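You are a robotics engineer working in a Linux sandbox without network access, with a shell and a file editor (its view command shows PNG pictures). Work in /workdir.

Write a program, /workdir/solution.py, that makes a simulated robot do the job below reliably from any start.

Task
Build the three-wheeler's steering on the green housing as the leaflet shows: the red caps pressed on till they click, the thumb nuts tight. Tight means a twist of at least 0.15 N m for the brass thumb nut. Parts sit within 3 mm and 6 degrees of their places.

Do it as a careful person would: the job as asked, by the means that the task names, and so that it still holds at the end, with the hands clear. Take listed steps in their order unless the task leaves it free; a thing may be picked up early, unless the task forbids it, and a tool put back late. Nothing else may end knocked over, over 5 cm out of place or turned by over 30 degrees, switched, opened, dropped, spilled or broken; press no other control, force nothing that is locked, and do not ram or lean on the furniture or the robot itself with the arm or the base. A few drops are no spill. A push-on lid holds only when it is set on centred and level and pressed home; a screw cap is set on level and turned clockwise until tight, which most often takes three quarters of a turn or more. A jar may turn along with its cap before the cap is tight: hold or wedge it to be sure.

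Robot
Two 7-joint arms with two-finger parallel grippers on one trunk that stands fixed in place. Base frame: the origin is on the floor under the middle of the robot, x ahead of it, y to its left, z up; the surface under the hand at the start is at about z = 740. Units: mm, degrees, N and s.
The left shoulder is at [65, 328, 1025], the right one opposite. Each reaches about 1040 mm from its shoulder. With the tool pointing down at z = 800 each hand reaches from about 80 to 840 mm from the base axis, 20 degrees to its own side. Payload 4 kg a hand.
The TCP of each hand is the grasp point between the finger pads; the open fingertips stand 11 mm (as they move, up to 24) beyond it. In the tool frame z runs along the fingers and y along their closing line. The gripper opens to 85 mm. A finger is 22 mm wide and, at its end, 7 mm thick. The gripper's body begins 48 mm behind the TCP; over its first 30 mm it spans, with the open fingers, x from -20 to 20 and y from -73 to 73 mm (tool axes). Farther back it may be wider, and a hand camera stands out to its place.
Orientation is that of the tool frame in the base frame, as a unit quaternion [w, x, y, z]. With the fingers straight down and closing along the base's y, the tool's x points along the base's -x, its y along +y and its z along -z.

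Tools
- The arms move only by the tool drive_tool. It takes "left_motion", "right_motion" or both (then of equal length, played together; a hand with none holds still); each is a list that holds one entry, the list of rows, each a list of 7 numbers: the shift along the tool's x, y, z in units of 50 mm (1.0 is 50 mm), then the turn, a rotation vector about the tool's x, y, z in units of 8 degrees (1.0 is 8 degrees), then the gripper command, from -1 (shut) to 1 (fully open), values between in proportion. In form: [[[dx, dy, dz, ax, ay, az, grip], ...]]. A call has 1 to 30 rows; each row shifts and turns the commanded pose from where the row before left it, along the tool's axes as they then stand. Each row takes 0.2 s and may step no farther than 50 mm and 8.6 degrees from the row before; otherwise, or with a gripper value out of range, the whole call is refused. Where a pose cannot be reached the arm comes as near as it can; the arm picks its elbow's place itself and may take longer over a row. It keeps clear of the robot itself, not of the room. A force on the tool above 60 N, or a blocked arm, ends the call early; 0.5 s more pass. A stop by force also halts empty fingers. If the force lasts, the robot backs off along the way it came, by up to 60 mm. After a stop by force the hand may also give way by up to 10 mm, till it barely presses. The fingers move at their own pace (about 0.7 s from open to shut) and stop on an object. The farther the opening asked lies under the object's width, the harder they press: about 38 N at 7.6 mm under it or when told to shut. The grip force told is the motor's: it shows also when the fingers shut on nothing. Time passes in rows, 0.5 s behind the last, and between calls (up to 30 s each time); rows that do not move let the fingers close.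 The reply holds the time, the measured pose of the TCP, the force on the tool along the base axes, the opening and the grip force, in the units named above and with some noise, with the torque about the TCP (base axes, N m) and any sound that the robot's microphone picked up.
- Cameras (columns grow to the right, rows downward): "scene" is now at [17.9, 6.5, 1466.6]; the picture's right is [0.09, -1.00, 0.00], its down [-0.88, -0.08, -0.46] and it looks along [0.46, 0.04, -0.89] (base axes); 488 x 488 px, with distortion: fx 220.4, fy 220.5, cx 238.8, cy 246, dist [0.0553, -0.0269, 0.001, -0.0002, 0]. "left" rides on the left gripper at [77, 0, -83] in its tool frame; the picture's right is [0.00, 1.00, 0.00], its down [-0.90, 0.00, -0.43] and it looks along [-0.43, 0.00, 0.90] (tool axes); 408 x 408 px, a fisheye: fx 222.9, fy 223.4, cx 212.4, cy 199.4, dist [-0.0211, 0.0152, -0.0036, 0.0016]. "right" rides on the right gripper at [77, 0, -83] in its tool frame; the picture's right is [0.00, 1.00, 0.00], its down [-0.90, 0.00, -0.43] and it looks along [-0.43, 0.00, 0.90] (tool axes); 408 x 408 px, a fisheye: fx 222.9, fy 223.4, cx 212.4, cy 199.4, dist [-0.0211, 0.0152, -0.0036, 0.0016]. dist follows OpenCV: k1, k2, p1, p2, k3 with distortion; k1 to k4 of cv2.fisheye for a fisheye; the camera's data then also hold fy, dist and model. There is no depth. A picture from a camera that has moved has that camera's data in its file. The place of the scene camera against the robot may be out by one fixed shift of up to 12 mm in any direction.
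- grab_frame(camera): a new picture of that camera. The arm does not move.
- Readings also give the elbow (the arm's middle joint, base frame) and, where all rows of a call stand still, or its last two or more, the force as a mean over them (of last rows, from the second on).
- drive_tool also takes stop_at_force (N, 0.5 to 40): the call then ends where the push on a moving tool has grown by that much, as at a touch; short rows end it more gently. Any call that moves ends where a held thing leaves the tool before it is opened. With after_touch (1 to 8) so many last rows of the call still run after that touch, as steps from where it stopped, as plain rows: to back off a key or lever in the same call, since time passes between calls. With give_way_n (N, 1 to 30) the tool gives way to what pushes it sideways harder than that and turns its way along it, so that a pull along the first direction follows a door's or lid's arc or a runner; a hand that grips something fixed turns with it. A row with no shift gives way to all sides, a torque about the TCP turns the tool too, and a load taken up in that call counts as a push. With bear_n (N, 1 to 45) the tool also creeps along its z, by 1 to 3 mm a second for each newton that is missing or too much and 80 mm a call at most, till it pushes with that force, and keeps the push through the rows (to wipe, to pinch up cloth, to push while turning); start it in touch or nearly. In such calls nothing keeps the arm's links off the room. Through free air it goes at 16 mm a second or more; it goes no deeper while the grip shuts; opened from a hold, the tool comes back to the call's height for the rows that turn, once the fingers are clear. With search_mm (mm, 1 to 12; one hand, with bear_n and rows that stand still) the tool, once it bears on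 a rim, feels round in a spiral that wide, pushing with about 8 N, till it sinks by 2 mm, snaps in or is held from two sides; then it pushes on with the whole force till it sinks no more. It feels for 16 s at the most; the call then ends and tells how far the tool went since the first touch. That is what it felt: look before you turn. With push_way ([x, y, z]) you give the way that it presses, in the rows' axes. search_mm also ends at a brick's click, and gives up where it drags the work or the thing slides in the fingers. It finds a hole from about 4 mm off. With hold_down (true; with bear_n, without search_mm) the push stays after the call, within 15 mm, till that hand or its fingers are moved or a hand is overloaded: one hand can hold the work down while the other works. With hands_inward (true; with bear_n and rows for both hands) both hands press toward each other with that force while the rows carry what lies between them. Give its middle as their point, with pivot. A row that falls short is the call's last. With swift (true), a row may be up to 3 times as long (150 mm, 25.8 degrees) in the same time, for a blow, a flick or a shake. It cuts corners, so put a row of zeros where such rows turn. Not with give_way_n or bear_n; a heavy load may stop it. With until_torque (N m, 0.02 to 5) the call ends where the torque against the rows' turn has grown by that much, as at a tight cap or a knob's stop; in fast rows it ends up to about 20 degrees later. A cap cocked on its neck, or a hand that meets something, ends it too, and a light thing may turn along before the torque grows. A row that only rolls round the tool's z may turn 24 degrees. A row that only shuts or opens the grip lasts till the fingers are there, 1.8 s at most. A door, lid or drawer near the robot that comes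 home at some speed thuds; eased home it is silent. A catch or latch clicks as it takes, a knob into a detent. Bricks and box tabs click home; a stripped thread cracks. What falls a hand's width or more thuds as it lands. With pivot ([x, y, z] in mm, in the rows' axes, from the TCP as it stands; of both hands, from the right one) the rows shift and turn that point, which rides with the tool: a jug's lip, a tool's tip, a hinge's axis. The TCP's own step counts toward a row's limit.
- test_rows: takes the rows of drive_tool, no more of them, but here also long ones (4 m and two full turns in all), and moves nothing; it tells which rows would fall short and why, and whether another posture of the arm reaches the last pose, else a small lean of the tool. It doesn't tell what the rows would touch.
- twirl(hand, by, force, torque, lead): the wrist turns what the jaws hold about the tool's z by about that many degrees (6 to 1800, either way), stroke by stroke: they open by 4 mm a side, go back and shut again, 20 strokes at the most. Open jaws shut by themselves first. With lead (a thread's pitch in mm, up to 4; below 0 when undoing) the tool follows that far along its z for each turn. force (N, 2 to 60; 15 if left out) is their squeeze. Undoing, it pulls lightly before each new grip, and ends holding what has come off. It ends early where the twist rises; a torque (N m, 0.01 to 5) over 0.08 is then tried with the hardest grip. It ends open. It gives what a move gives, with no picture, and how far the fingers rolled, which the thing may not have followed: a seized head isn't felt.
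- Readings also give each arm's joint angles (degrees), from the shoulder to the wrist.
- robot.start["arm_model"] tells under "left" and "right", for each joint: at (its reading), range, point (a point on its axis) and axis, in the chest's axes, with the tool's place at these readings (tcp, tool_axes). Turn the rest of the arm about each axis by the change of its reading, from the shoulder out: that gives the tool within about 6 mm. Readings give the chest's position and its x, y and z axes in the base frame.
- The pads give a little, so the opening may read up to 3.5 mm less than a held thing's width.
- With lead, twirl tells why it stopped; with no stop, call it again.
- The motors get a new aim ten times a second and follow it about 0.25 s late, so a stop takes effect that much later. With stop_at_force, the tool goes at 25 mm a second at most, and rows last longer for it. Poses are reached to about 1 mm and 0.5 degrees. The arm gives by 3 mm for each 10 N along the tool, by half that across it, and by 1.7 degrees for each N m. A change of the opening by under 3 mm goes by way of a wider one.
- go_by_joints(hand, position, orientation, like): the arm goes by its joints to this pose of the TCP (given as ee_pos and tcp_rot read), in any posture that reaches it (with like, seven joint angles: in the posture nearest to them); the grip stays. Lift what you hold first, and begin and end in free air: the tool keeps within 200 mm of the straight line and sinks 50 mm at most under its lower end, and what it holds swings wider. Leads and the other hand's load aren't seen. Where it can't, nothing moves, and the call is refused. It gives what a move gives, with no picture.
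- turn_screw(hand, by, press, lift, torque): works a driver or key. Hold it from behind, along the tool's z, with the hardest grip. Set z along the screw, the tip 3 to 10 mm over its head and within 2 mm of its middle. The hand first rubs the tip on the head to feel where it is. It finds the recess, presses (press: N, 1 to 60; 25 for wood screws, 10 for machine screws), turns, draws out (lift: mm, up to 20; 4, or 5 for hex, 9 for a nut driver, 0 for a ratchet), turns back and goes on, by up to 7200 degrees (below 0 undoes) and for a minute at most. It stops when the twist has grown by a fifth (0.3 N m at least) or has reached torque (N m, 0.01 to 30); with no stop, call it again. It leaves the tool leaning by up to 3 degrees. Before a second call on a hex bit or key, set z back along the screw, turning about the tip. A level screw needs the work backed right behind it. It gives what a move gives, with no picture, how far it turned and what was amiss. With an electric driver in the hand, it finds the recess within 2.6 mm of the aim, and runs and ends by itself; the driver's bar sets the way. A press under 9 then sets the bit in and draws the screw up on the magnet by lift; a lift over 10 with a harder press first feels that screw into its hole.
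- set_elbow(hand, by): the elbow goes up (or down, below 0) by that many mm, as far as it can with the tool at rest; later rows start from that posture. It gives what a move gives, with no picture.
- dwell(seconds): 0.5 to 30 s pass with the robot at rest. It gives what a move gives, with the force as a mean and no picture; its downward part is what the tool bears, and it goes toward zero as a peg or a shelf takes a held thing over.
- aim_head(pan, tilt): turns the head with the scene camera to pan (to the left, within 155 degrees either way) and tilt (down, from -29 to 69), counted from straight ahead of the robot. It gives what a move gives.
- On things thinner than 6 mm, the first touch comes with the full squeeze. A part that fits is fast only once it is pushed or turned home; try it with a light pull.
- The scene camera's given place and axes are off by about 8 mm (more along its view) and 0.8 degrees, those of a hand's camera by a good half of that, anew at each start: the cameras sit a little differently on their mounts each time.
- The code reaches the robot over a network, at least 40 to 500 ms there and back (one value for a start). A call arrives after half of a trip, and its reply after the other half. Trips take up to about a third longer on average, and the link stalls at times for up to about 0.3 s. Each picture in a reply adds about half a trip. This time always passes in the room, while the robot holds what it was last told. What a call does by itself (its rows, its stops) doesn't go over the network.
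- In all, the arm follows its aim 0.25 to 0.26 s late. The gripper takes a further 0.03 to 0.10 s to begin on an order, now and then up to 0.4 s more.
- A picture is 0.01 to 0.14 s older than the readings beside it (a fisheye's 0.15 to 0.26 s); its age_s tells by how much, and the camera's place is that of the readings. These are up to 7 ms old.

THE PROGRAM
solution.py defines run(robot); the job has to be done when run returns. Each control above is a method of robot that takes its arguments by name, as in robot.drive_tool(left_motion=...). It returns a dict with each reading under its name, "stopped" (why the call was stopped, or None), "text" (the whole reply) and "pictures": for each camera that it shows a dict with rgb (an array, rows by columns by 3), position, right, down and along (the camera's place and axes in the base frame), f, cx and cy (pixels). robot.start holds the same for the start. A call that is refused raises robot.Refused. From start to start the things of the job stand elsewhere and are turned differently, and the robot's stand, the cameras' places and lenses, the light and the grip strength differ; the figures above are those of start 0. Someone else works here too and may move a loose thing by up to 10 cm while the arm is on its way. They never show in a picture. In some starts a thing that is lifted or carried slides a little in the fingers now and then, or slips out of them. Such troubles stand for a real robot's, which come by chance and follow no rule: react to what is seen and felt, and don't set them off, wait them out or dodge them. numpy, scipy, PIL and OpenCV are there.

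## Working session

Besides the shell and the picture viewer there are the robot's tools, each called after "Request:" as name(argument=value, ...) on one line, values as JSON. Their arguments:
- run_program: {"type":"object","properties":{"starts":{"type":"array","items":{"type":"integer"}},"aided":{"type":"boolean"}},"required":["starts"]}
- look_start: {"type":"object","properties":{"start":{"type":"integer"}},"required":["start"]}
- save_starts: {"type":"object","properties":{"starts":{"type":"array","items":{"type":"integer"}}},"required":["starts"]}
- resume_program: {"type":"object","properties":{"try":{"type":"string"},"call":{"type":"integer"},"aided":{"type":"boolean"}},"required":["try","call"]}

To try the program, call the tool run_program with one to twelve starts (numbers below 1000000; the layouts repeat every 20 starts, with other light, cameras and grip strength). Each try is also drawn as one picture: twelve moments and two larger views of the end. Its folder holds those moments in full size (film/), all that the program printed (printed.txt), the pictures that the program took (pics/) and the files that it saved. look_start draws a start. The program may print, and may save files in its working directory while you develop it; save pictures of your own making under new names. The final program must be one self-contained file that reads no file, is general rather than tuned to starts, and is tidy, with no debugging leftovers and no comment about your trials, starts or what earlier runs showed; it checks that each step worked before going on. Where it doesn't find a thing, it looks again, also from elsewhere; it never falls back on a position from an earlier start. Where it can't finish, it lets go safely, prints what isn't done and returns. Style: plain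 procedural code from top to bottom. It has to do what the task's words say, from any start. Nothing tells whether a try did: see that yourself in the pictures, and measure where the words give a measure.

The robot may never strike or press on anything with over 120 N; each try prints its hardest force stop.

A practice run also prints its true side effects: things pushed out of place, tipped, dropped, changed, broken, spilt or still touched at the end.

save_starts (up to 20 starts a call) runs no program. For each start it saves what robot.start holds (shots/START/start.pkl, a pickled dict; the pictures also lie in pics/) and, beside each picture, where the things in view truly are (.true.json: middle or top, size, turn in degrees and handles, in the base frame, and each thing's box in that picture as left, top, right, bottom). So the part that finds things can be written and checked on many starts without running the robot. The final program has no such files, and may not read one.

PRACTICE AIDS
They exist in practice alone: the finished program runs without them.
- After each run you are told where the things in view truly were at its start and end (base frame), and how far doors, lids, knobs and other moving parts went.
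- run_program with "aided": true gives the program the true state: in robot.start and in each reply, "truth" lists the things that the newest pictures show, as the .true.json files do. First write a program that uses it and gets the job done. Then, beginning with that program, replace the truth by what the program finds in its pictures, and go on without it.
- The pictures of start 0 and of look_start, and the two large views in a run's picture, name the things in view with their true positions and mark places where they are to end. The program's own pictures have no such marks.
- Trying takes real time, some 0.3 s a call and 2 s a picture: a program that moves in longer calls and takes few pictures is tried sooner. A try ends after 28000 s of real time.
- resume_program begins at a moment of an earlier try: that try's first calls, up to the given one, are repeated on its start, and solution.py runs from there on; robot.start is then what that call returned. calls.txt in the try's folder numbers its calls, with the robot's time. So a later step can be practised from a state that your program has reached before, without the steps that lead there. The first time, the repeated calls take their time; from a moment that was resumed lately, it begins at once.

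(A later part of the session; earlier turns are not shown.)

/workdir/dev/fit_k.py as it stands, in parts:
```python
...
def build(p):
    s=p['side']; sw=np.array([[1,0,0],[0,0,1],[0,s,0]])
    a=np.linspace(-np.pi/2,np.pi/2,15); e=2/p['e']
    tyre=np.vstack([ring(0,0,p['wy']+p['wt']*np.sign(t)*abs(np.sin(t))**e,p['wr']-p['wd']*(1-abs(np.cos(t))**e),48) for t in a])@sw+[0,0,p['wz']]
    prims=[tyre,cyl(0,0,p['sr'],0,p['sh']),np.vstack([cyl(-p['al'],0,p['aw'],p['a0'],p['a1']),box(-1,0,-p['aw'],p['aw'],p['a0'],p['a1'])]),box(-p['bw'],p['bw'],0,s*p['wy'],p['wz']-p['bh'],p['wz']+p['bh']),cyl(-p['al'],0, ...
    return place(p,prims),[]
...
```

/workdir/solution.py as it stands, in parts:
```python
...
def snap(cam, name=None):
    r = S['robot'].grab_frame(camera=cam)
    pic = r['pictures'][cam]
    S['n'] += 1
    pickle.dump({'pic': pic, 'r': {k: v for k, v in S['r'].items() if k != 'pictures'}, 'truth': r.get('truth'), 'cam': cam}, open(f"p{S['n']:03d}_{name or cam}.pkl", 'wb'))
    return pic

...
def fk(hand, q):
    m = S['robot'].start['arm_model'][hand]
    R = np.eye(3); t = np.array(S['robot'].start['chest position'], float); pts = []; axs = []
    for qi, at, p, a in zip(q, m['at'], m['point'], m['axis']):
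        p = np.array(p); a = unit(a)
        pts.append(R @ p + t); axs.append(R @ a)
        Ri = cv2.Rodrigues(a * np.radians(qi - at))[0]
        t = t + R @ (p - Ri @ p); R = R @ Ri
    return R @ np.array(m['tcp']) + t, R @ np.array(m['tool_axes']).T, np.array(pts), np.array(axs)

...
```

View /workdir/pics/m.png

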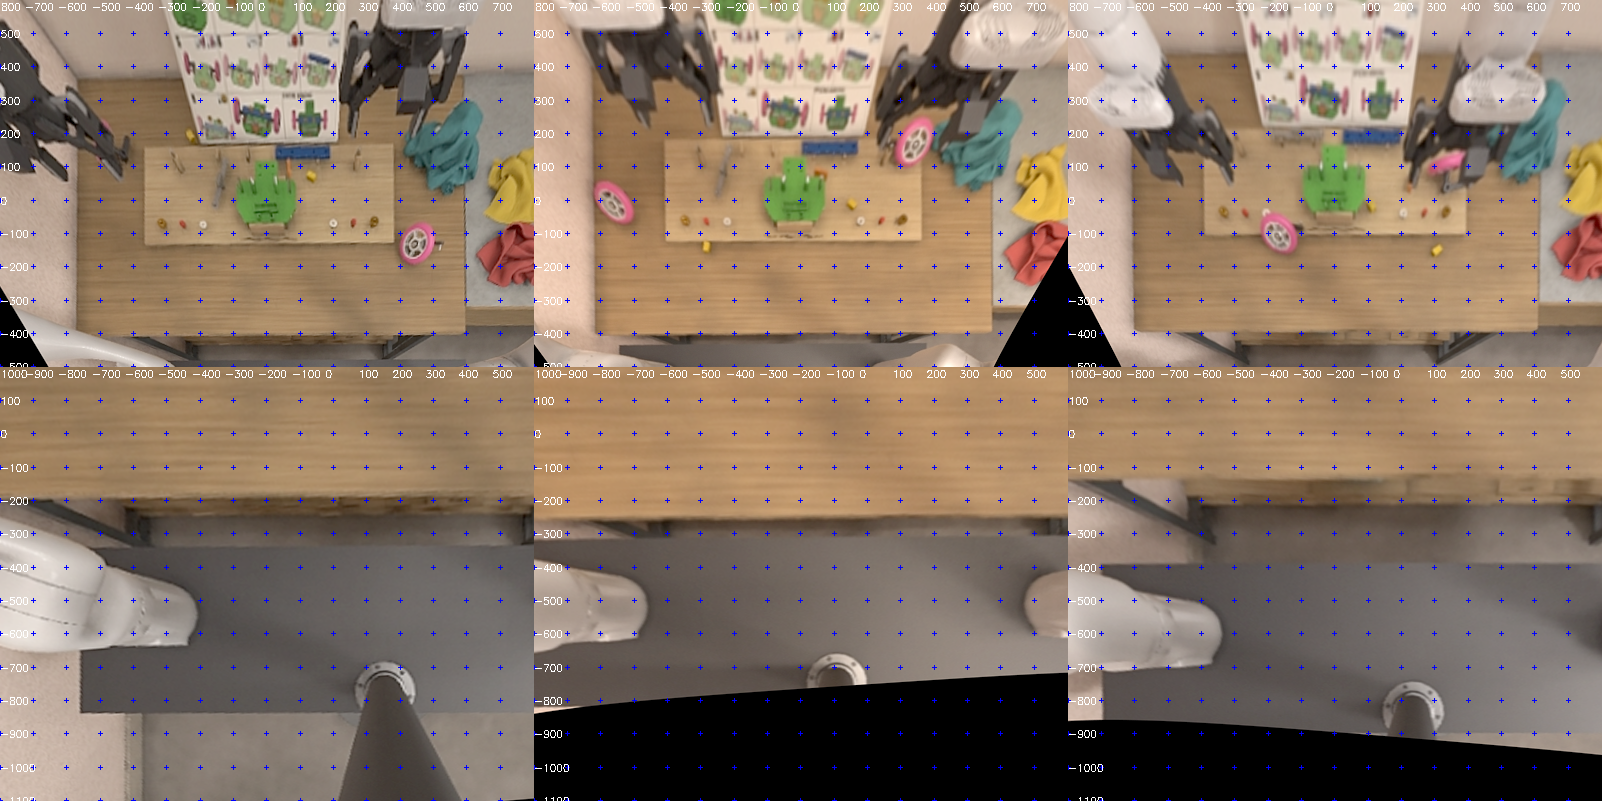

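```bash
cd /workdir && mkdir -p src
cat > src/p1_shapes.py <<'E'
"""Build the three-wheeler's steering on the green housing, step by step as the leaflet shows.

Every part is found by fitting its outline to the hand cameras' pictures, picked with a grasp
that is checked for reach and clearance, measured again in the fingers and lowered by touch.

Poses are 4 x 4 matrices in the board's frame: the origin lies on top of the housing midway
between its kingpins, x points away from the robot, y to its left, z up. Units: mm, degrees, N.
"""
from types import SimpleNamespace

import cv2
import numpy as np
from scipy.ndimage import gaussian_filter1d
from scipy.spatial.transform import Rotation

X, Y, Z = np.eye(3)
state = SimpleNamespace()


# ---------------------------------------------------------------- poses

def unit(v):
    v = np.asarray(v, float)
    return v / (np.linalg.norm(v, axis=-1, keepdims=True) + 1e-12)


def turn(axis, degrees=1.0):
    return cv2.Rodrigues(np.radians(degrees) * np.asarray(axis, float))[0]


def turn_vector(rotation):
    return np.degrees(Rotation.from_matrix(rotation).as_rotvec())


def pose_of(place=(0, 0, 0), rotation=None):
    pose = np.eye(4)
    pose[:3, 3] = place
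    if rotation is not None:
        pose[:3, :3] = rotation
    return pose


def inverse(pose):
    return pose_of(-pose[:3, 3] @ pose[:3, :3], pose[:3, :3].T)


def apply(pose, points):
    return np.asarray(points, float) @ pose[:3, :3].T + pose[:3, 3]


def shifted(pose, by):
    return pose_of(pose[:3, 3] + by, pose[:3, :3])


def turned_about(pose, point, rotation):
    return pose_of(point + rotation @ (pose[:3, 3] - point), rotation @ pose[:3, :3])


def distance(a, b):
    return np.linalg.norm(a[:3, 3] - b[:3, 3])


def angle(a, b):
    return np.degrees(np.arccos(np.clip((np.sum(a[:3, :3] * b[:3, :3]) - 1) / 2, -1, 1)))


def up_turn(direction):
    """The shortest rotation that makes this direction point up."""
    direction = unit(direction)
    axis = np.cross(direction, Z) if abs(direction[2]) < 0.999999 else X
    return turn(unit(axis), np.degrees(np.arccos(np.clip(direction[2], -1, 1))))


# ---------------------------------------------------------------- solids
# A solid is a union of convex lumps, each given by its corner points.

BEARINGS = unit(np.unique(np.round(
    [turn(axis, a) @ np.roll(axis, 1) for axis in (X, Y, Z) for a in np.arange(0, 360, 22.5)]
    + [unit([x, y, z]) for x in (-1, 1) for y in (-1, 1) for z in (-1, 1)], 6) + 0.0, axis=0))


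def box(x0, x1, y0, y1, z0, z1):
    return np.array([[x, y, z] for x in (x0, x1) for y in (y0, y1) for z in (z0, z1)], float)


def cylinder(x, y, radius, z0, z1, sides=24):
    a = np.arange(sides) * 2 * np.pi / sides
    return np.vstack([np.c_[x + radius * np.cos(a), y + radius * np.sin(a), np.full(sides, z)]
                      for z in sorted({z0, z1})])


def solid_of(*lumps):
    points = np.vstack(lumps)
    starts = np.cumsum([0] + [len(lump) for lump in lumps[:-1]])
    middles = np.array([(lump.min(0) + lump.max(0)) / 2 for lump in lumps])
    radii = np.array([np.linalg.norm(lump - m, axis=1).max() for lump, m in zip(lumps, middles)])
    return SimpleNamespace(lumps=lumps, points=points, starts=starts, middles=middles, radii=radii,
                           bounds=np.maximum.reduceat(points @ BEARINGS.T, starts))


def gap(solid, pose, other, other_pose, sweep=(0, 0, 0)):
    """The least clearance between two solids while the first one shifts by `sweep`."""
    relative = inverse(other_pose) @ pose
    sweep = np.asarray(sweep, float) @ other_pose[:3, :3]
    middles = apply(relative, solid.middles) @ BEARINGS.T + np.minimum(BEARINGS @ sweep, 0)
    rough = (middles[:, None] - other.bounds).max(2) - solid.radii[:, None]
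    if rough.min() > 15:
        return rough.min()
    axes = relative[:3, :3].T
    across = unit(np.cross(axes[:, None], np.eye(3)).reshape(9, 3) + 1e-9)
    ways = np.vstack([BEARINGS, BEARINGS @ axes, across, -across])
    low = np.minimum.reduceat(ways @ apply(relative, solid.points).T, solid.starts, axis=1)
    high = np.maximum.reduceat(ways @ other.points.T, other.starts, axis=1)
    low += np.minimum(ways @ sweep, 0)[:, None]
    return (low[:, :, None] - high[:, None]).max(0).min()


def clearance(solid, pose, things, sweep=(0, 0, 0)):
    return min([gap(solid, pose, other, at, sweep) for other, at in things], default=99.0)


def hidden(eye, points, things, margin=1.0):
    """Which points have one of the things between them and the eye."""
    result = np.zeros(len(points), bool)
    if not len(points):
        return result
    for solid, pose in things:
        back = inverse(pose)
        start, ends = apply(back, eye) @ BEARINGS.T, apply(back, points) @ BEARINGS.T
        near = (np.minimum(start, ends.min(0)) < solid.bounds + margin).all(1)
        run = ends - start
        for bounds in solid.bounds[near]:
            share = (bounds + margin - start) / (run + 1e-9)
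            enter = np.where(run < 0, share, 0).max(1)
            leave = np.where(run > 0, share, 1).min(1)
            result |= enter < np.minimum(leave, 0.975)
    return result


def housing_deck():
    corners = [(20.1, 70.1), (-40.9, 70.1), (-73.2, 50.8)]
    rim = np.vstack([cylinder(x, s * y, 14.5, 0, 0) for x, y in corners for s in (1, -1)])
    rim = cv2.convexHull(rim[:, :2].astype(np.float32))[:, 0]
    return np.array([[x, y, z] for x, y in rim for z in (-7.3, -0.3)], float)


def tyre(y, z):
    rings = [cylinder(0, 0, 38 + 12 * np.cos(a), 12 * np.sin(a), 12 * np.sin(a), 40)
             for a in np.radians(np.arange(-90, 91, 18))]
    return np.vstack(rings)[:, [0, 2, 1]] + [0, y, z]


TABLE_Z, BOARD_Z = -52.0, -40.0
SIDES = (1, -1)
DECK = solid_of(housing_deck(), box(20, 89.5, -31.9, 31.9, -7.3, -0.3))
FITTINGS = solid_of(
    box(-61.3, -58.7, -34.3, 34.3, 0, 7), box(-41.3, -38.7, -34.3, 34.3, 0, 7),
    *[lump for s in SIDES for lump in (
        cylinder(0, 68 * s, 4, 0, 42, 8), cylinder(0, 32 * s, 8, 0, 28.5, 8),
        cylinder(0, 32 * s, 3, 28.5, 47, 8), box(-61, -39, 31.7 * s, 34.3 * s, 0, 7),
        box(-84.5, -70.8, 14 * s, 23.3 * s, 0, 12))])
BOARD = solid_of(
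    box(-120, 180, -380, 380, TABLE_Z, BOARD_Z), box(-101, 48, -55, 55, BOARD_Z, -3.5),
    *[lump for s in SIDES for lump in (
        cylinder(105, 265 * s, 9, BOARD_Z, 0, 8), cylinder(105, 265 * s, 4, 0, 20, 8),
        box(124, 156, 101 + 45 * s, 109 + 45 * s, BOARD_Z, -23),
        box(118, 162, -109 + 45 * s, -101 + 45 * s, BOARD_Z, -30),
        *[cylinder(-70, y * s, 7, BOARD_Z, -32, 8) for y in (195, 255, 315)])])
TABLE = solid_of(box(-400, 400, -900, 600, -100, TABLE_Z))
LEAFLET = solid_of(np.array([[x, y, z] for x, z in ((195, TABLE_Z), (318, 215), (390, 215), (390, TABLE_Z))
                             for y in (-211, 211)], float))
WALLS = solid_of(box(-900, 500, 600, 900, -100, 900), box(400, 700, -900, 900, -100, 900))


def fingertip(opening):
    """How far the fingertips stand beyond the TCP at this opening."""
    return np.sqrt(57.15 ** 2 - (opening / 2 - 6) ** 2) - 32.85


def hand_solids(opening):
    """The fingers' ends and the rest of the hand, in the tool's frame."""
    key = round(opening)
    if key not in state.hand_solids:
        y, tip = key / 2, fingertip(key)
        fingers, rest = [], []
        for s in SIDES:
            fingers += [box(-11, 11, s * y, s * (y + 7), tip - 38, tip),
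                        box(-7.5, 7.5, s * (y + 6), s * (y + 13), tip - 38, tip - 7.5),
                        box(-14, 14, s * (y + 1), s * (y + 14), tip - 52, tip - 37)]
            rest.append(np.vstack([box(-19.5, 19.5, s * (y + 6), s * (y + 14), tip - 52, tip - 40),
                                   box(-8, 8, s * (y + 14), s * (y + 31), tip - 56, tip - 43),
                                   box(-8, 8, s * 40, s * (65 + y / 5), -80, -62),
                                   box(-19.5, 19.5, s * 8, s * 20, -85, -75)]))
        rest += [np.vstack([box(-15, 15, -18, 18, -50, -48), box(-20, 20, -42, 42, -100, -80)]),
                 cylinder(0, 0, 42, -350, -97, 12), box(-57, -28, -20, 20, -120, -78),
                 box(64, 101, -17, 17, -118, -80), box(30, 82, -46, 46, -165, -140)]
        state.hand_solids[key] = solid_of(*fingers), solid_of(*rest)
    return state.hand_solids[key]


def surroundings(*but):
    """Everything known to stand in the room as (solid, pose), except these parts."""
    things = [(solid, np.eye(4)) for solid in (TABLE, BOARD, LEAFLET, WALLS, *state.cloth)]
    things += [(DECK, state.housing), (FITTINGS, state.housing)]
    return things + [(part.solid, part.pose) for part in state.parts
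                     if part.pose is not None and not any(part is other for other in but)]


E
cat > src/p3_motion.py <<'E'
# ---------------------------------------------------------------- the arms

def make_arm(name, side):
    """Work out the arm's measures by turning the maker's model to its zero posture."""
    model = state.robot.start["arm_model"][name]
    moved, points, axes = pose_of(state.robot.start["chest position"]), [], []
    for at, point, axis in zip(model["at"], model["point"], model["axis"]):
        points.append(apply(moved, point))
        axes.append(moved[:3, :3] @ axis)
        moved = moved @ turned_about(np.eye(4), np.array(point), turn(unit(axis), -at))
    heights = [points[1][2], points[3][2], points[5][2], apply(moved, model["tcp"])[2]]
    arm = SimpleNamespace(name=name, side=side, shoulder=np.array([*points[0][:2], heights[0]]),
                          links=np.diff(heights), signs=np.sign(np.sum(axes, axis=1)),
                          board=np.eye(4), opening=85.0, lens=None, lens_turn=np.eye(3), tint=np.ones(3))
    arm.aim = tool_pose(arm)
    return arm


def tool_pose(arm):
    w, x, y, z = state.reading[arm.name + "_tcp_rot"]
    rotation = Rotation.from_quat([x, y, z, w]).as_matrix()
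    return inverse(arm.board) @ pose_of(state.reading[arm.name + "_ee_pos"], rotation)


def opening_of(arm):
    return state.reading[arm.name + "_opening"]


def joints_of(arm):
    return np.array(state.reading[arm.name + "_joint angles"]) * arm.signs


def set_board(arm, board):
    """Take `board`, a pose in the present frame, as the board's frame from now on."""
    arm.board = arm.board @ board
    arm.aim = inverse(board) @ arm.aim


def wrist_from_shoulder(arm, pose):
    return pose[:3, 3] - pose[:3, 2] * arm.links[2] - apply(inverse(arm.board), arm.shoulder)


def joints_for(arm, pose):
    """The joint angles that reach this pose with the elbow straight up."""
    upper, fore, _ = arm.links
    wrist = arm.board[:3, :3] @ wrist_from_shoulder(arm, pose)
    span = np.clip(np.linalg.norm(wrist), 150, upper + fore - 0.1)
    swing = np.degrees(np.arctan2(wrist[1], wrist[0]))
    lean = np.degrees(np.arccos(unit(wrist)[2])
                      - np.arccos((upper ** 2 + span ** 2 - fore ** 2) / (2 * upper * span)))
    bend = np.degrees(np.arccos((span ** 2 - upper ** 2 - fore ** 2) / (2 * upper * fore)))
    m = (turn(Z, swing) @ turn(Y, lean + bend)).T @ arm.board[:3, :3] @ pose[:3, :3] * [-1, -1, 1]
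    return np.array([swing, lean, 0, bend, *np.degrees(
        [np.arctan2(m[1, 2], m[0, 2]), np.arccos(np.clip(m[2, 2], -1, 1)), np.arctan2(m[2, 1], -m[2, 0])])])


def pose_for(arm, joints):
    pose = pose_of(arm.shoulder)
    for joint, axis, length in zip(joints, (Z, Y) * 4, (0, 0, arm.links[0], 0, arm.links[1], 0, arm.links[2])):
        pose = pose @ pose_of(length * Z, turn(axis, joint))
    return inverse(arm.board) @ pose


def strain(arm, pose):
    """0 for a pose in easy reach, up to 1 near the arm's limits, infinite beyond them."""
    q = joints_for(arm, pose)
    room = min(q[3] - 20, 136 - q[3], 115 - abs(q[4]), q[5] - 14, 110 - q[5], 158 - abs(q[6]))
    return np.inf if room < 0 else max(0.0, 1 - room / 12)


def within_reach(arm, pose):
    """The pose, drawn level toward the shoulder as far as the arm's length asks."""
    wrist = wrist_from_shoulder(arm, pose)
    level = np.sqrt(max((arm.links[0] + arm.links[1] - 12) ** 2 - wrist[2] ** 2, 1))
    return shifted(pose, -unit(wrist * [1, 1, 0]) * max(0, np.hypot(*wrist[:2]) - level))


def drive(arm, poses, step=45.0, pause=0, openings=None, **options):
    """Move through these poses in straight lines. False if the robot stopped on the way."""
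    rows, aims = [], [arm.aim]
    for pose, opening in zip(poses, openings or [arm.opening] * len(poses)):
        start = aims[-1]
        shift, roll = pose[:3, 3] - start[:3, 3], turn_vector(start[:3, :3].T @ pose[:3, :3])
        count = int(max(np.linalg.norm(shift) / step, np.linalg.norm(roll) / 8.4)) + 1
        for _ in range(count):
            move = shift @ aims[-1][:3, :3] / count
            rows.append([*move / 50, *roll / count / 8, np.clip(opening / 42.5 - 1, -1, 1)])
            aims.append(aims[-1] @ pose_of(move, turn(roll / count)))
        arm.opening = opening
    rows += [[0] * 6 + rows[-1][6:]] * pause
    aims += aims[-1:] * pause
    for first in range(0, len(rows), 30):
        motion = {arm.name + "_motion": [np.array(rows[first:first + 30], float).tolist()]}
        state.reading = state.robot.drive_tool(**motion, **options)
        state.sounds += [line for line in state.reading["text"].splitlines() if line.startswith("heard")]
        arm.aim, now = aims[min(first + 30, len(rows))], tool_pose(arm)
        if "lies on the row's line" in (state.reading["stopped"] or ""):
            way = unit(arm.aim[:3, 3] - aims[first][:3, 3])
            arm.aim = shifted(arm.aim, way * (way @ (now[:3, 3] - arm.aim[:3, 3])))
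        astray = distance(arm.aim, now) > 5 or angle(arm.aim, now) > 2
        if astray or "bear_n" in options or "measured one" in (state.reading["stopped"] or ""):
            arm.aim = now
        if astray or state.reading["stopped"]:
            return False
    return True


def set_fingers(arm, opening):
    drive(arm, [arm.aim], openings=[float(np.clip(opening, 0, 85))])


def feel(arm, pose, force=5.0, step=4.0):
    """Move slowly toward a pose. False if the hand touched something first."""
    return drive(arm, [pose], step, stop_at_force=force)


def settle(arm, pose, tolerance=0.35):
    """Correct the aim until the measured TCP is at the pose; the joints stick a little."""
    for _ in range(4):
        error = pose[:3, 3] - tool_pose(arm)[:3, 3]
        if (np.hypot(*error[:2]) < tolerance and abs(error[2]) < 0.7) or distance(arm.aim, pose) > 4:
            return
        drive(arm, [shifted(arm.aim, 0.7 * error)])


def set_posture(arm, pose):
    """Go to a pose in free air by the joints, ending with the elbow straight up."""
    target = arm.board @ pose
    x, y, z, w = Rotation.from_matrix(target[:3, :3]).as_quat().tolist()
    try:
        state.reading = state.robot.go_by_joints(
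            hand=arm.name, position=target[:3, 3].tolist(), orientation=[w, x, y, z],
            like=(joints_for(arm, pose) * arm.signs).tolist())
    except state.robot.Refused:
        return False
    arrived = distance(tool_pose(arm), pose) < 3
    arm.aim = pose if arrived else tool_pose(arm)
    return arrived


def swing(arm, start, end):
    """Poses along an even turn of the joints, never sinking below the straight line."""
    q0, q1 = joints_for(arm, start), joints_for(arm, end)
    count = int(max(np.abs(q1 - q0).max() / 7.5, distance(start, end) / 40)) + 1
    path = []
    for share in np.arange(1, count) / count:
        pose = pose_for(arm, q0 + share * (q1 - q0))
        pose[2, 3] = start[2, 3] + share * (end[2, 3] - start[2, 3])
        path.append(within_reach(arm, pose))
    return path + [end]


def travel(arm, goal, held=None):
    """Bring the hand, and the part it holds, to a pose in free air by the lowest clear way."""
    other = state.arms[-arm.side]
    if goal is not arm.home and distance(other.aim, other.home) > 30:
        travel(other, other.home)
    things = surroundings(held)
    load = [(solid, np.eye(4)) for solid in hand_solids(max(arm.opening, opening_of(arm)))]
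    load += [(held.solid, held.hold)] if held else []
    best = None
    for height, back in ((TABLE_Z, 0), (70, 0), (110, 0), (150, 0), (190, 0), (190, 70), (240, 140)):
        ends = [within_reach(arm, shifted(pose, [-back * (pose[0, 3] > -100), -back * (pose[1, 3] > 350),
                                                 max(0, height - pose[2, 3])])) for pose in (arm.aim, goal)]
        path = swing(arm, *ends)
        room = min([clearance(solid, pose @ at, things) for pose in path[:-1] for solid, at in load], default=99)
        if best is None or room > best[0]:
            best = room, [ends[0], *path, goal]
        if room > 14:
            break
    if drive(arm, best[1], pause=1) and abs(joints_of(arm)[2]) < 35:
        return True
    feel(arm, within_reach(arm, shifted(arm.aim, max(0, 170 - arm.aim[2, 3]) * Z)), 15)
    above = within_reach(arm, shifted(goal, max(0, 170 - goal[2, 3]) * Z))
    return set_posture(arm, above) and drive(arm, [goal], pause=2)


E
cat > src/p4_vision.py <<'E'
# ---------------------------------------------------------------- pictures

def ramp(value, low, high):
    return np.clip((value - low) / (high - low), 0, 1)


def colour_map(view, colour):
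    """For each pixel, from 0 to 1, how well it has this colour."""
    if colour not in view.maps:
        smooth = cv2.GaussianBlur(view.rgb, (0, 0), 0.6) * view.arm.tint.astype(np.float32) / 255
        hue, vivid, bright = cv2.split(cv2.cvtColor(smooth, cv2.COLOR_RGB2HSV))
        if colour == "black":
            view.maps[colour] = ramp(bright, 0.42, 0.3) * ramp(vivid, 0.45, 0.3)
        elif colour == "pale":
            view.maps[colour] = ramp(bright, 0.25, 0.35) * ramp(vivid, 0.26, 0.16)
        else:
            middle, spread, least = HUES[colour]
            off = np.abs((hue - middle + 180) % 360 - 180)
            view.maps[colour] = (ramp(off, spread + 3, spread - 3) * ramp(vivid, least - 0.06, least + 0.06)
                                 * ramp(bright, 0.08, 0.16))
    return view.maps[colour]


def place_camera(view):
    """Work out where the camera was, from the hand's readings and the camera's mount."""
    back = inverse(view.arm.board)
    view.tool = back @ view.raw_tool
    view.pose = back @ pose_of(view.raw_tool[:3, 3] + view.axes @ view.arm.lens, view.axes @ view.arm.lens_turn)
    view.eye = view.pose[:3, 3]


def take_view(arm):
    picture = state.robot.grab_frame(camera=arm.name)["pictures"][arm.name]
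    axes = Rotation.from_matrix(np.array([picture[k] for k in ("right", "down", "along")]).T).as_matrix()
    view = SimpleNamespace(arm=arm, rgb=np.asarray(picture["rgb"], np.float32), maps={}, axes=axes,
                           raw_tool=arm.board @ tool_pose(arm), opening=opening_of(arm),
                           focal=np.array([picture["f"], picture["fy"]]),
                           centre=np.array([picture["cx"], picture["cy"]]), dist=np.array(picture["dist"]))
    if arm.lens is None:
        arm.lens = (np.array(picture["position"]) - view.raw_tool[:3, 3]) @ axes
    place_camera(view)
    return view


def bulge(view, off_axis):
    return np.polyval([*view.dist[::-1], 1], off_axis ** 2)


def project(view, points):
    local = (points - view.eye) @ view.pose[:3, :3]
    radius = np.hypot(local[..., 0], local[..., 1]) + 1e-9
    off_axis = np.minimum(np.arctan2(radius, local[..., 2]), 1.4)
    return view.centre + view.focal * local[..., :2] * (off_axis * bulge(view, off_axis) / radius)[..., None]


def rays(view, pixels):
    flat = (pixels - view.centre) / view.focal
    radius = off_axis = np.linalg.norm(flat, axis=-1, keepdims=True) + 1e-9
    for _ in range(4):
        off_axis = radius / bulge(view, off_axis)
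    return np.concatenate([flat / radius * np.sin(off_axis), np.cos(off_axis)], -1) @ view.pose[:3, :3].T


def sample(image, pixels, how=cv2.INTER_LINEAR):
    return cv2.remap(image, pixels.astype(np.float32), None, how)


def in_sight(view, points, things):
    """Which points the picture shows, clear of its rim, of the hand and of these things."""
    half = view.rgb.shape[0] / 2
    seen = np.linalg.norm(project(view, points) - half, axis=1) < half - 4
    things = things + [(solid, view.tool) for solid in hand_solids(view.opening)]
    seen[seen] = ~hidden(view.eye, points[seen], things)
    return seen


# ---------------------------------------------------------------- fitting outlines

def outline(view, solid, pose, spacing):
    """Points on the solid's outline as this camera sees it, and the outline's direction there."""
    points = apply(pose, solid.points)
    local = (points - view.eye) @ up_turn(points.mean(0) - view.eye).T
    flat = local[:, :2] / np.maximum(local[:, 2:], 1) * view.focal[0]
    hulls = [start + cv2.convexHull(flat[start:start + len(lump)].astype(np.float32), returnPoints=False)[:, 0]
             for start, lump in zip(solid.starts, solid.lumps)]
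    hulls = [(hull, np.roll(hull, -1)) for hull in hulls]
    places, ways = [], []
    for a, b in hulls:
        lengths = np.linalg.norm(flat[b] - flat[a], axis=1)
        ends = np.cumsum(lengths)
        along = np.arange(spacing / 2, ends[-1], spacing)
        k = np.searchsorted(ends, along)
        share = ((ends[k] - along) / lengths[k])[:, None]
        spot = local[a[k]] * share + local[b[k]] * (1 - share)
        spot = spot[:, :2] / np.maximum(spot[:, 2:], 1) * view.focal[0]
        keep = np.ones(len(k), bool)
        for c, d in hulls:
            if c is not a:
                outward = unit((flat[d] - flat[c])[:, ::-1] * [1, -1])
                keep &= (spot @ outward.T - np.sum(flat[c] * outward, axis=1)).max(1) > 1
        places.append((points[a[k]] * share + points[b[k]] * (1 - share))[keep])
        ways.append(unit(points[b[k]] - points[a[k]])[keep])
    return np.vstack(places), np.vstack(ways)


def match_edges(view, looks, pose, things, reach):
    """Seek the picture's edge across each outline point, up to `reach` pixels to either side.

    Each row holds the point (3), how its shift moves it outward in the picture (3), how far
    outward the edge lies, and whether there is one.
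    """
    rows = [np.zeros((0, 8))]
    for colour, solid in looks:
        points, ways = outline(view, solid, pose, 2.0 if reach < 4 else 3.5)
        seen = in_sight(view, points, things + [(other, pose) for _, other in looks if other is not solid])
        if not seen.any():
            continue
        points, ways = points[seen], ways[seen]
        pixels = project(view, points)
        change = project(view, points[:, None] + 0.1 * np.eye(3)) * 10 - pixels[:, None] * 10
        along = unit(np.einsum("nk,nkp->np", ways, change))
        outward = along[:, ::-1] * [1, -1]
        steps = np.arange(-reach - 3, reach + 3.1, 0.5)
        line = pixels[:, None] + outward[:, None] * steps[:, None]
        profile = sum(sample(view.rgb, line + along[:, None] * d, cv2.INTER_CUBIC) for d in (-0.5, 0.5))
        contrast = np.linalg.norm(gaussian_filter1d(profile, 1.0, axis=1, order=1), axis=2)
        own = sample(colour_map(view, colour), line)
        drop = np.maximum(own[:, 3:-9], own[:, :-12]) - np.minimum(own[:, 9:-3], own[:, 12:])
        before, here, after = contrast[:, 5:-7], contrast[:, 6:-6], contrast[:, 7:-5]
        merit = (here * drop * (drop > 0.3) * (here >= before) * (here >= after)
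                 * np.exp(-0.5 * (steps[6:-6] / reach) ** 2))
        best = np.arange(len(points)), merit.argmax(1)
        fine = 0.25 * (before - after)[best] / np.minimum((before - 2 * here + after)[best], -1e-6)
        rows.append(np.c_[points, np.einsum("nkp,np->nk", change, outward),
                          steps[6:-6][best[1]] + np.clip(fine, -0.3, 0.3), merit[best] > 2])
    return np.vstack(rows)


def edge_equations(edges, centre, reach):
    """Weighted linear equations for the shift and the turn about `centre` that close the misfits."""
    weight = edges[:, 7] / np.sqrt(1 + (edges[:, 6] / max(0.5, reach / 3)) ** 2)
    slopes = np.c_[edges[:, 3:6], np.radians(np.cross(edges[:, :3] - centre, edges[:, 3:6]))]
    return slopes * weight[:, None], edges[:, 6] * weight


def support(views, looks, pose, things):
    """The share of the visible outline that has a matching edge in the pictures."""
    edges = np.vstack([match_edges(view, looks, pose, things, 2) for view in views])
    return np.sum(edges[:, 7] * np.exp(-0.5 * (edges[:, 6] / 0.9) ** 2)) / max(len(edges), 12)


def fit(views, looks, pose, things, slack, reaches=(6, 4, 3, 2, 2), axes=np.eye(3)):
    """Move a pose until its outline lies on the pictures' edges; gives the pose and its support.

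    `slack` tells how far it may well be off, along the three axes and about them.
    """
    to_board = np.kron(np.eye(2), axes) * slack
    moved = np.zeros(6)
    for reach in reaches:
        edges = np.vstack([match_edges(view, looks, pose, things, reach) for view in views])
        centre = apply(pose, looks[0][1].middles[0])
        for _ in range(3):
            slopes, misfits = edge_equations(edges, centre, reach)
            slopes = slopes @ to_board
            step = np.linalg.solve(slopes.T @ slopes + np.eye(6), slopes.T @ misfits - moved)
            moved += step
            shift, roll = np.split(to_board @ step, 2)
            edges[:, 6] -= np.sum(edges[:, 3:6] * (shift + np.cross(np.radians(roll), edges[:, :3] - centre)), axis=1)
            pose = shifted(turned_about(pose, centre, turn(roll)), shift)
    return pose, support(views, looks, pose, things)


def best_fit(views, looks, guesses, things, slack, reach=10):
    """Fit from many guesses, carrying on with the better ones only."""
    fits = [fit(views, looks, guess, things, slack, (reach, reach, 4)) for guess in guesses]
    fits.sort(key=lambda found: -found[1])
    return max((fit(views, looks, pose, things, slack) for pose, _ in fits[:3]), key=lambda found: found[1])


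# ---------------------------------------------------------------- the housing and the cameras' mounts

HOUSING_LOOKS = [("green", DECK)]
HUES = {"green": (105, 35, 0.25), "pink": (335, 17, 0.3), "blue": (220, 25, 0.3), "teal": (185, 25, 0.25),
        "yellow": (48, 10, 0.68), "orange": (26, 11, 0.72), "brass": (41, 11, 0.62), "red": (2, 12, 0.55)}
LEVEL = np.array([20, 20, 0.3, 0.2, 0.2, 30])
FREE = np.array([20, 20, 20, 40, 40, 40])


def spot_housing():
    """Roughly where the housing is in the base frame: the head camera's largest bright green patch."""
    for pan, tilt in ((0, 52), (25, 52), (-25, 52), (0, 35)):
        state.reading = state.robot.aim_head(pan=pan, tilt=tilt)
        picture = state.robot.grab_frame(camera="scene")["pictures"]["scene"]
        red, green, blue = cv2.split(cv2.GaussianBlur(np.asarray(picture["rgb"], np.float32), (0, 0), 1))
        mask = ((green > 1.2 * red) & (green > 1.7 * blue) & (green > 30)).astype(np.uint8)
        _, _, stats, middles = cv2.connectedComponentsWithStats(mask)
        lens = np.array([[picture["f"], 0, picture["cx"]], [0, picture["fy"], picture["cy"]], [0, 0, 1]])
        for k in 1 + np.argsort(-stats[1:, cv2.CC_STAT_AREA]):
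            u, v = cv2.undistortPoints(middles[k].reshape(1, 1, 2), lens, np.array(picture["dist"])).ravel()
            ray = np.array([u, v, 1]) @ [picture["right"], picture["down"], picture["along"]]
            depth = (740 - TABLE_Z - picture["position"][2]) / ray[2]
            area = stats[k, cv2.CC_STAT_AREA] * (depth / picture["f"]) ** 2 / abs(ray[2])
            if depth > 0 and 14000 < area < 34000:
                return np.array(picture["position"]) + depth * ray
    return None


def camera_pose(target, away, heading, pitch):
    """The tool's pose whose camera looks at the target from this far, heading this way and pitched down."""
    rotation = turn(Z, heading) @ turn(Y, 115.5 + pitch)
    return pose_of(target - rotation @ (np.array([77, 0, -83]) + away * np.array([-0.43, 0, 0.903])), rotation)


def look(arm, target, away, heading, pitch):
    """A view of the target, from the nearest place to the wished one that is clear and in reach."""
    things = surroundings()
    changes = [(dh, dp, da) for dh in range(-180, 180, 15) for dp in range(-30, 50, 8) for da in (0, 40, 90, 160)]
    for dh, dp, da in sorted(changes, key=lambda c: abs(c[0]) / 2 + abs(c[1]) + c[2] / 3):
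        pose = camera_pose(np.array(target, float), away + da, heading + dh, pitch + dp)
        if strain(arm, pose) < 0.8 and min(clearance(s, pose, things) for s in hand_solids(85)) > 18:
            arm.opening = 85.0
            travel(arm, pose)
            break
    return take_view(arm)


def blobs(view, colour, height):
    """The picture's patches of a colour, as their place at this height and their area in mm2."""
    mask = (colour_map(view, colour) > 0.5).astype(np.uint8)
    _, _, stats, middles = cv2.connectedComponentsWithStats(mask)
    found = []
    for ray, area in zip(rays(view, middles[1:]), stats[1:, cv2.CC_STAT_AREA]):
        if ray[2] < -0.3 and area > 8:
            depth = (height - view.eye[2]) / ray[2]
            found.append((view.eye + depth * ray, area * (depth / view.focal[0]) ** 2))
    return found


def calibrate(arm):
    """Find the board's frame and the hand camera's true mount together, from views all round the housing."""
    views = [look(arm, (0, 0, 0), away, -arm.side * heading, pitch)
             for away, heading, pitch in ((240, 90, 85), (210, 90, 42), (210, 135, 65), (220, 190, 95), (230, 250, 80))]
    patches = [patch for patch in blobs(views[0], "green", 0) if np.hypot(*patch[0][:2]) < 120]
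    if not patches:
        return []
    middle = max(patches, key=lambda patch: patch[1])[0]
    guesses = [pose_of(middle, turn(Z, yaw)) @ pose_of(10 * X) for yaw in range(-45, 46, 15)]
    housing, _ = best_fit(views[:1], HOUSING_LOOKS, guesses, [], [20, 20, 20, 0, 0, 30], 16)
    set_board(arm, housing)
    things = [(FITTINGS, np.eye(4)), (BOARD, np.eye(4))]
    for reach in (14, 10, 6, 4, 3, 2, 2, 2):
        slopes, misfits = [0.2 * np.eye(10)], [np.zeros(10)]
        for view in views:
            place_camera(view)
            edges = match_edges(view, HOUSING_LOOKS, np.eye(4), things, reach)
            of_housing, misfit = edge_equations(edges, np.zeros(3), reach)
            of_camera, _ = edge_equations(edges, view.eye, reach)
            slopes.append(np.c_[of_housing[:, [0, 1, 2, 5]], -of_camera @ np.kron(np.eye(2), view.axes)])
            misfits.append(misfit)
        step = np.linalg.lstsq(np.vstack(slopes), np.hstack(misfits), rcond=None)[0]
        set_board(arm, pose_of(step[:3], turn(Z, step[3])))
        arm.lens, arm.lens_turn = arm.lens + step[4:7], turn(step[7:]) @ arm.lens_turn
    for view in views:
        place_camera(view)
    return views if support(views, HOUSING_LOOKS, np.eye(4), things) > 0.5 else []


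def overview(arm):
    """Views that cover this arm's half of the table."""
    return [look(arm, (x, y * arm.side, TABLE_Z), 330, 180, pitch)
            for x, y, pitch in ((40, 200, 92), (40, 420, 92), (-150, 420, 66), (-150, 170, 66))]


def home_pose(arm):
    """Where the hand waits, clear of the work and of the other arm."""
    return inverse(arm.board) @ pose_of([340, 340 * arm.side, 1000], turn(Z, -130 * arm.side) @ turn(Y, 180))


def wake(robot):
    state.robot, state.reading = robot, robot.start
    state.parts, state.cloth, state.sounds, state.hand_solids = [], [], [], {}
    state.housing = np.eye(4)
    state.arms = {1: make_arm("left", 1), -1: make_arm("right", -1)}


E
cat > dev/collect.py <<'E'
import pickle, time
def pack(v, tag):
    return dict(tag=tag, side=v.arm.side, rgb=v.rgb.astype(np.uint8), **{k: getattr(v, k) for k in ('axes', 'raw_tool', 'opening', 'focal', 'centre', 'dist')})
def run(robot):
    np.set_printoptions(suppress=True, precision=2)
    wake(robot); out = []; log = []
    _travel = globals()['travel']
    def tr(arm, goal, held=None):
        t = time.process_time(); ok = _travel(arm, goal, held)
        log.append(f"travel {arm.name} {goal[:3,3]} {ok} t{state.reading['time']} dq{(joints_of(arm)-joints_for(arm,goal)).round()} err {distance(goal,tool_pose(arm)):.1f} cpu {time.process_time()-t:.1f}"); return ok
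    globals()['travel'] = tr
    for arm in state.arms.values(): log.append(str(set_posture(arm, home_pose(arm))))
    p = spot_housing(); log.append(str(p))
    for arm in state.arms.values(): set_board(arm, pose_of(p)); arm.home = home_pose(arm)
    truth = {(t['name'], tuple(t['centre'])): t for t in robot.start['truth'] + robot.grab_frame(camera='scene')['truth'] if 'centre' in t}
    for arm in state.arms.values():
        views = calibrate(arm); arm.home = home_pose(arm)
        log.append(f'{len(views)} {arm.board[:3,3]} {turn_vector(arm.board[:3,:3])} {arm.lens} {turn_vector(arm.lens_turn)}')
        out += [pack(v, 'cal') for v in views] + [pack(v, 'over') for v in overview(arm)]
        for (name, c), t in truth.items():
            c = apply(inverse(arm.board), c)
            if c[1] * arm.side > 0 and ('knuckle' in name or t['tilt'] > 5 or 'rod' in name):
                for h, pt in ((110, 55), (180, 85), (250, 55)):
                    out.append(pack(look(arm, c, 210 if 'knuckle' in name else 190, -h * arm.side, pt), name))
    pickle.dump(dict(views=out, truth=list(truth.values()), start={k: v for k, v in robot.start.items() if k != 'pictures'}, arms=state.arms), open('data.pkl', 'wb'))
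    open('log.txt', 'w').write('\n'.join(log))
E
cat src/p1_shapes.py src/p3_motion.py src/p4_vision.py dev/collect.py > solution.py
cat > dev/chk.py <<'E'
exec(open('solution.py').read())
np.set_printoptions(suppress=True, precision=1)
for s in range(20):
    st=pickle.load(open(f'shots/{s}/start.pkl','rb'))
    rb=SimpleNamespace(start=st,aim_head=lambda **k:st,grab_frame=lambda **k:st)
    wake(rb); print(spot_housing(),end=' ')
for arm in state.arms.values():
    print(arm.links,arm.signs,distance(pose_for(arm,joints_of(arm)),arm.aim),angle(pose_for(arm,joints_of(arm)),arm.aim)); h=home_pose(arm); q=joints_for(arm,h); print(q,distance(pose_for(arm,q),h),angle(pose_for(arm,q),h))
print(camera_pose(np.zeros(3),200,0,64.5),len(BEARINGS))
t=time.time()
for i in range(100): c=[clearance(s,camera_pose(np.zeros(3),200,0,64.5),surroundings()) for s in hand_solids(85)]
print(c,time.time()-t)
E
python3 dev/chk.py
```

```text
[599.2 128.5 792. ] [682.5  35.8 792. ] [610.7  32.8 792. ] [556.6  87.  792. ] [564.4  82.8 792. ] [549.5  37.3 792. ] [558.   88.4 792. ] [566.4  17.1 792. ] [562.  103.5 792. ] [559.3 -41.3 792. ] [552.3  28.1 792. ] [556.9  39.5 792. ] [559.4  -9.5 792. ] [597.2  79.8 792. ] [558.8   0.1 792. ] [554.  37. 792.] [564.7  35.6 792. ] [624.1  83.1 792. ] [547.6 -10.4 792. ] [541.9  46.8 792. ] [420.7 314.4 309.5] [-1.  1.  1.  1.  1.  1.  1.] 8.597377309059118 179.9807323441898
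[  2.   -0.4   0.  116.1  -0.   64.3 -48. ] 1.3888884180767736e-12 180.0
[420.7 314.3 309.5] [ 1.  1. -1.  1. -1.  1. -1.] 9.063342093572473 179.9621929196965
[ -2.   -0.4   0.  116.1   0.   64.3  48. ] 1.1773588071951042e-12 180.0
[[-1.   0.   0.  -9. ]
 [ 0.   1.   0.   0. ]
 [-0.   0.  -1.  97.6]
 [ 0.   0.   0.   1. ]] 50
[np.float64(36.24244870642285), np.float64(60.20486833297081)] 0.03451061248779297
```

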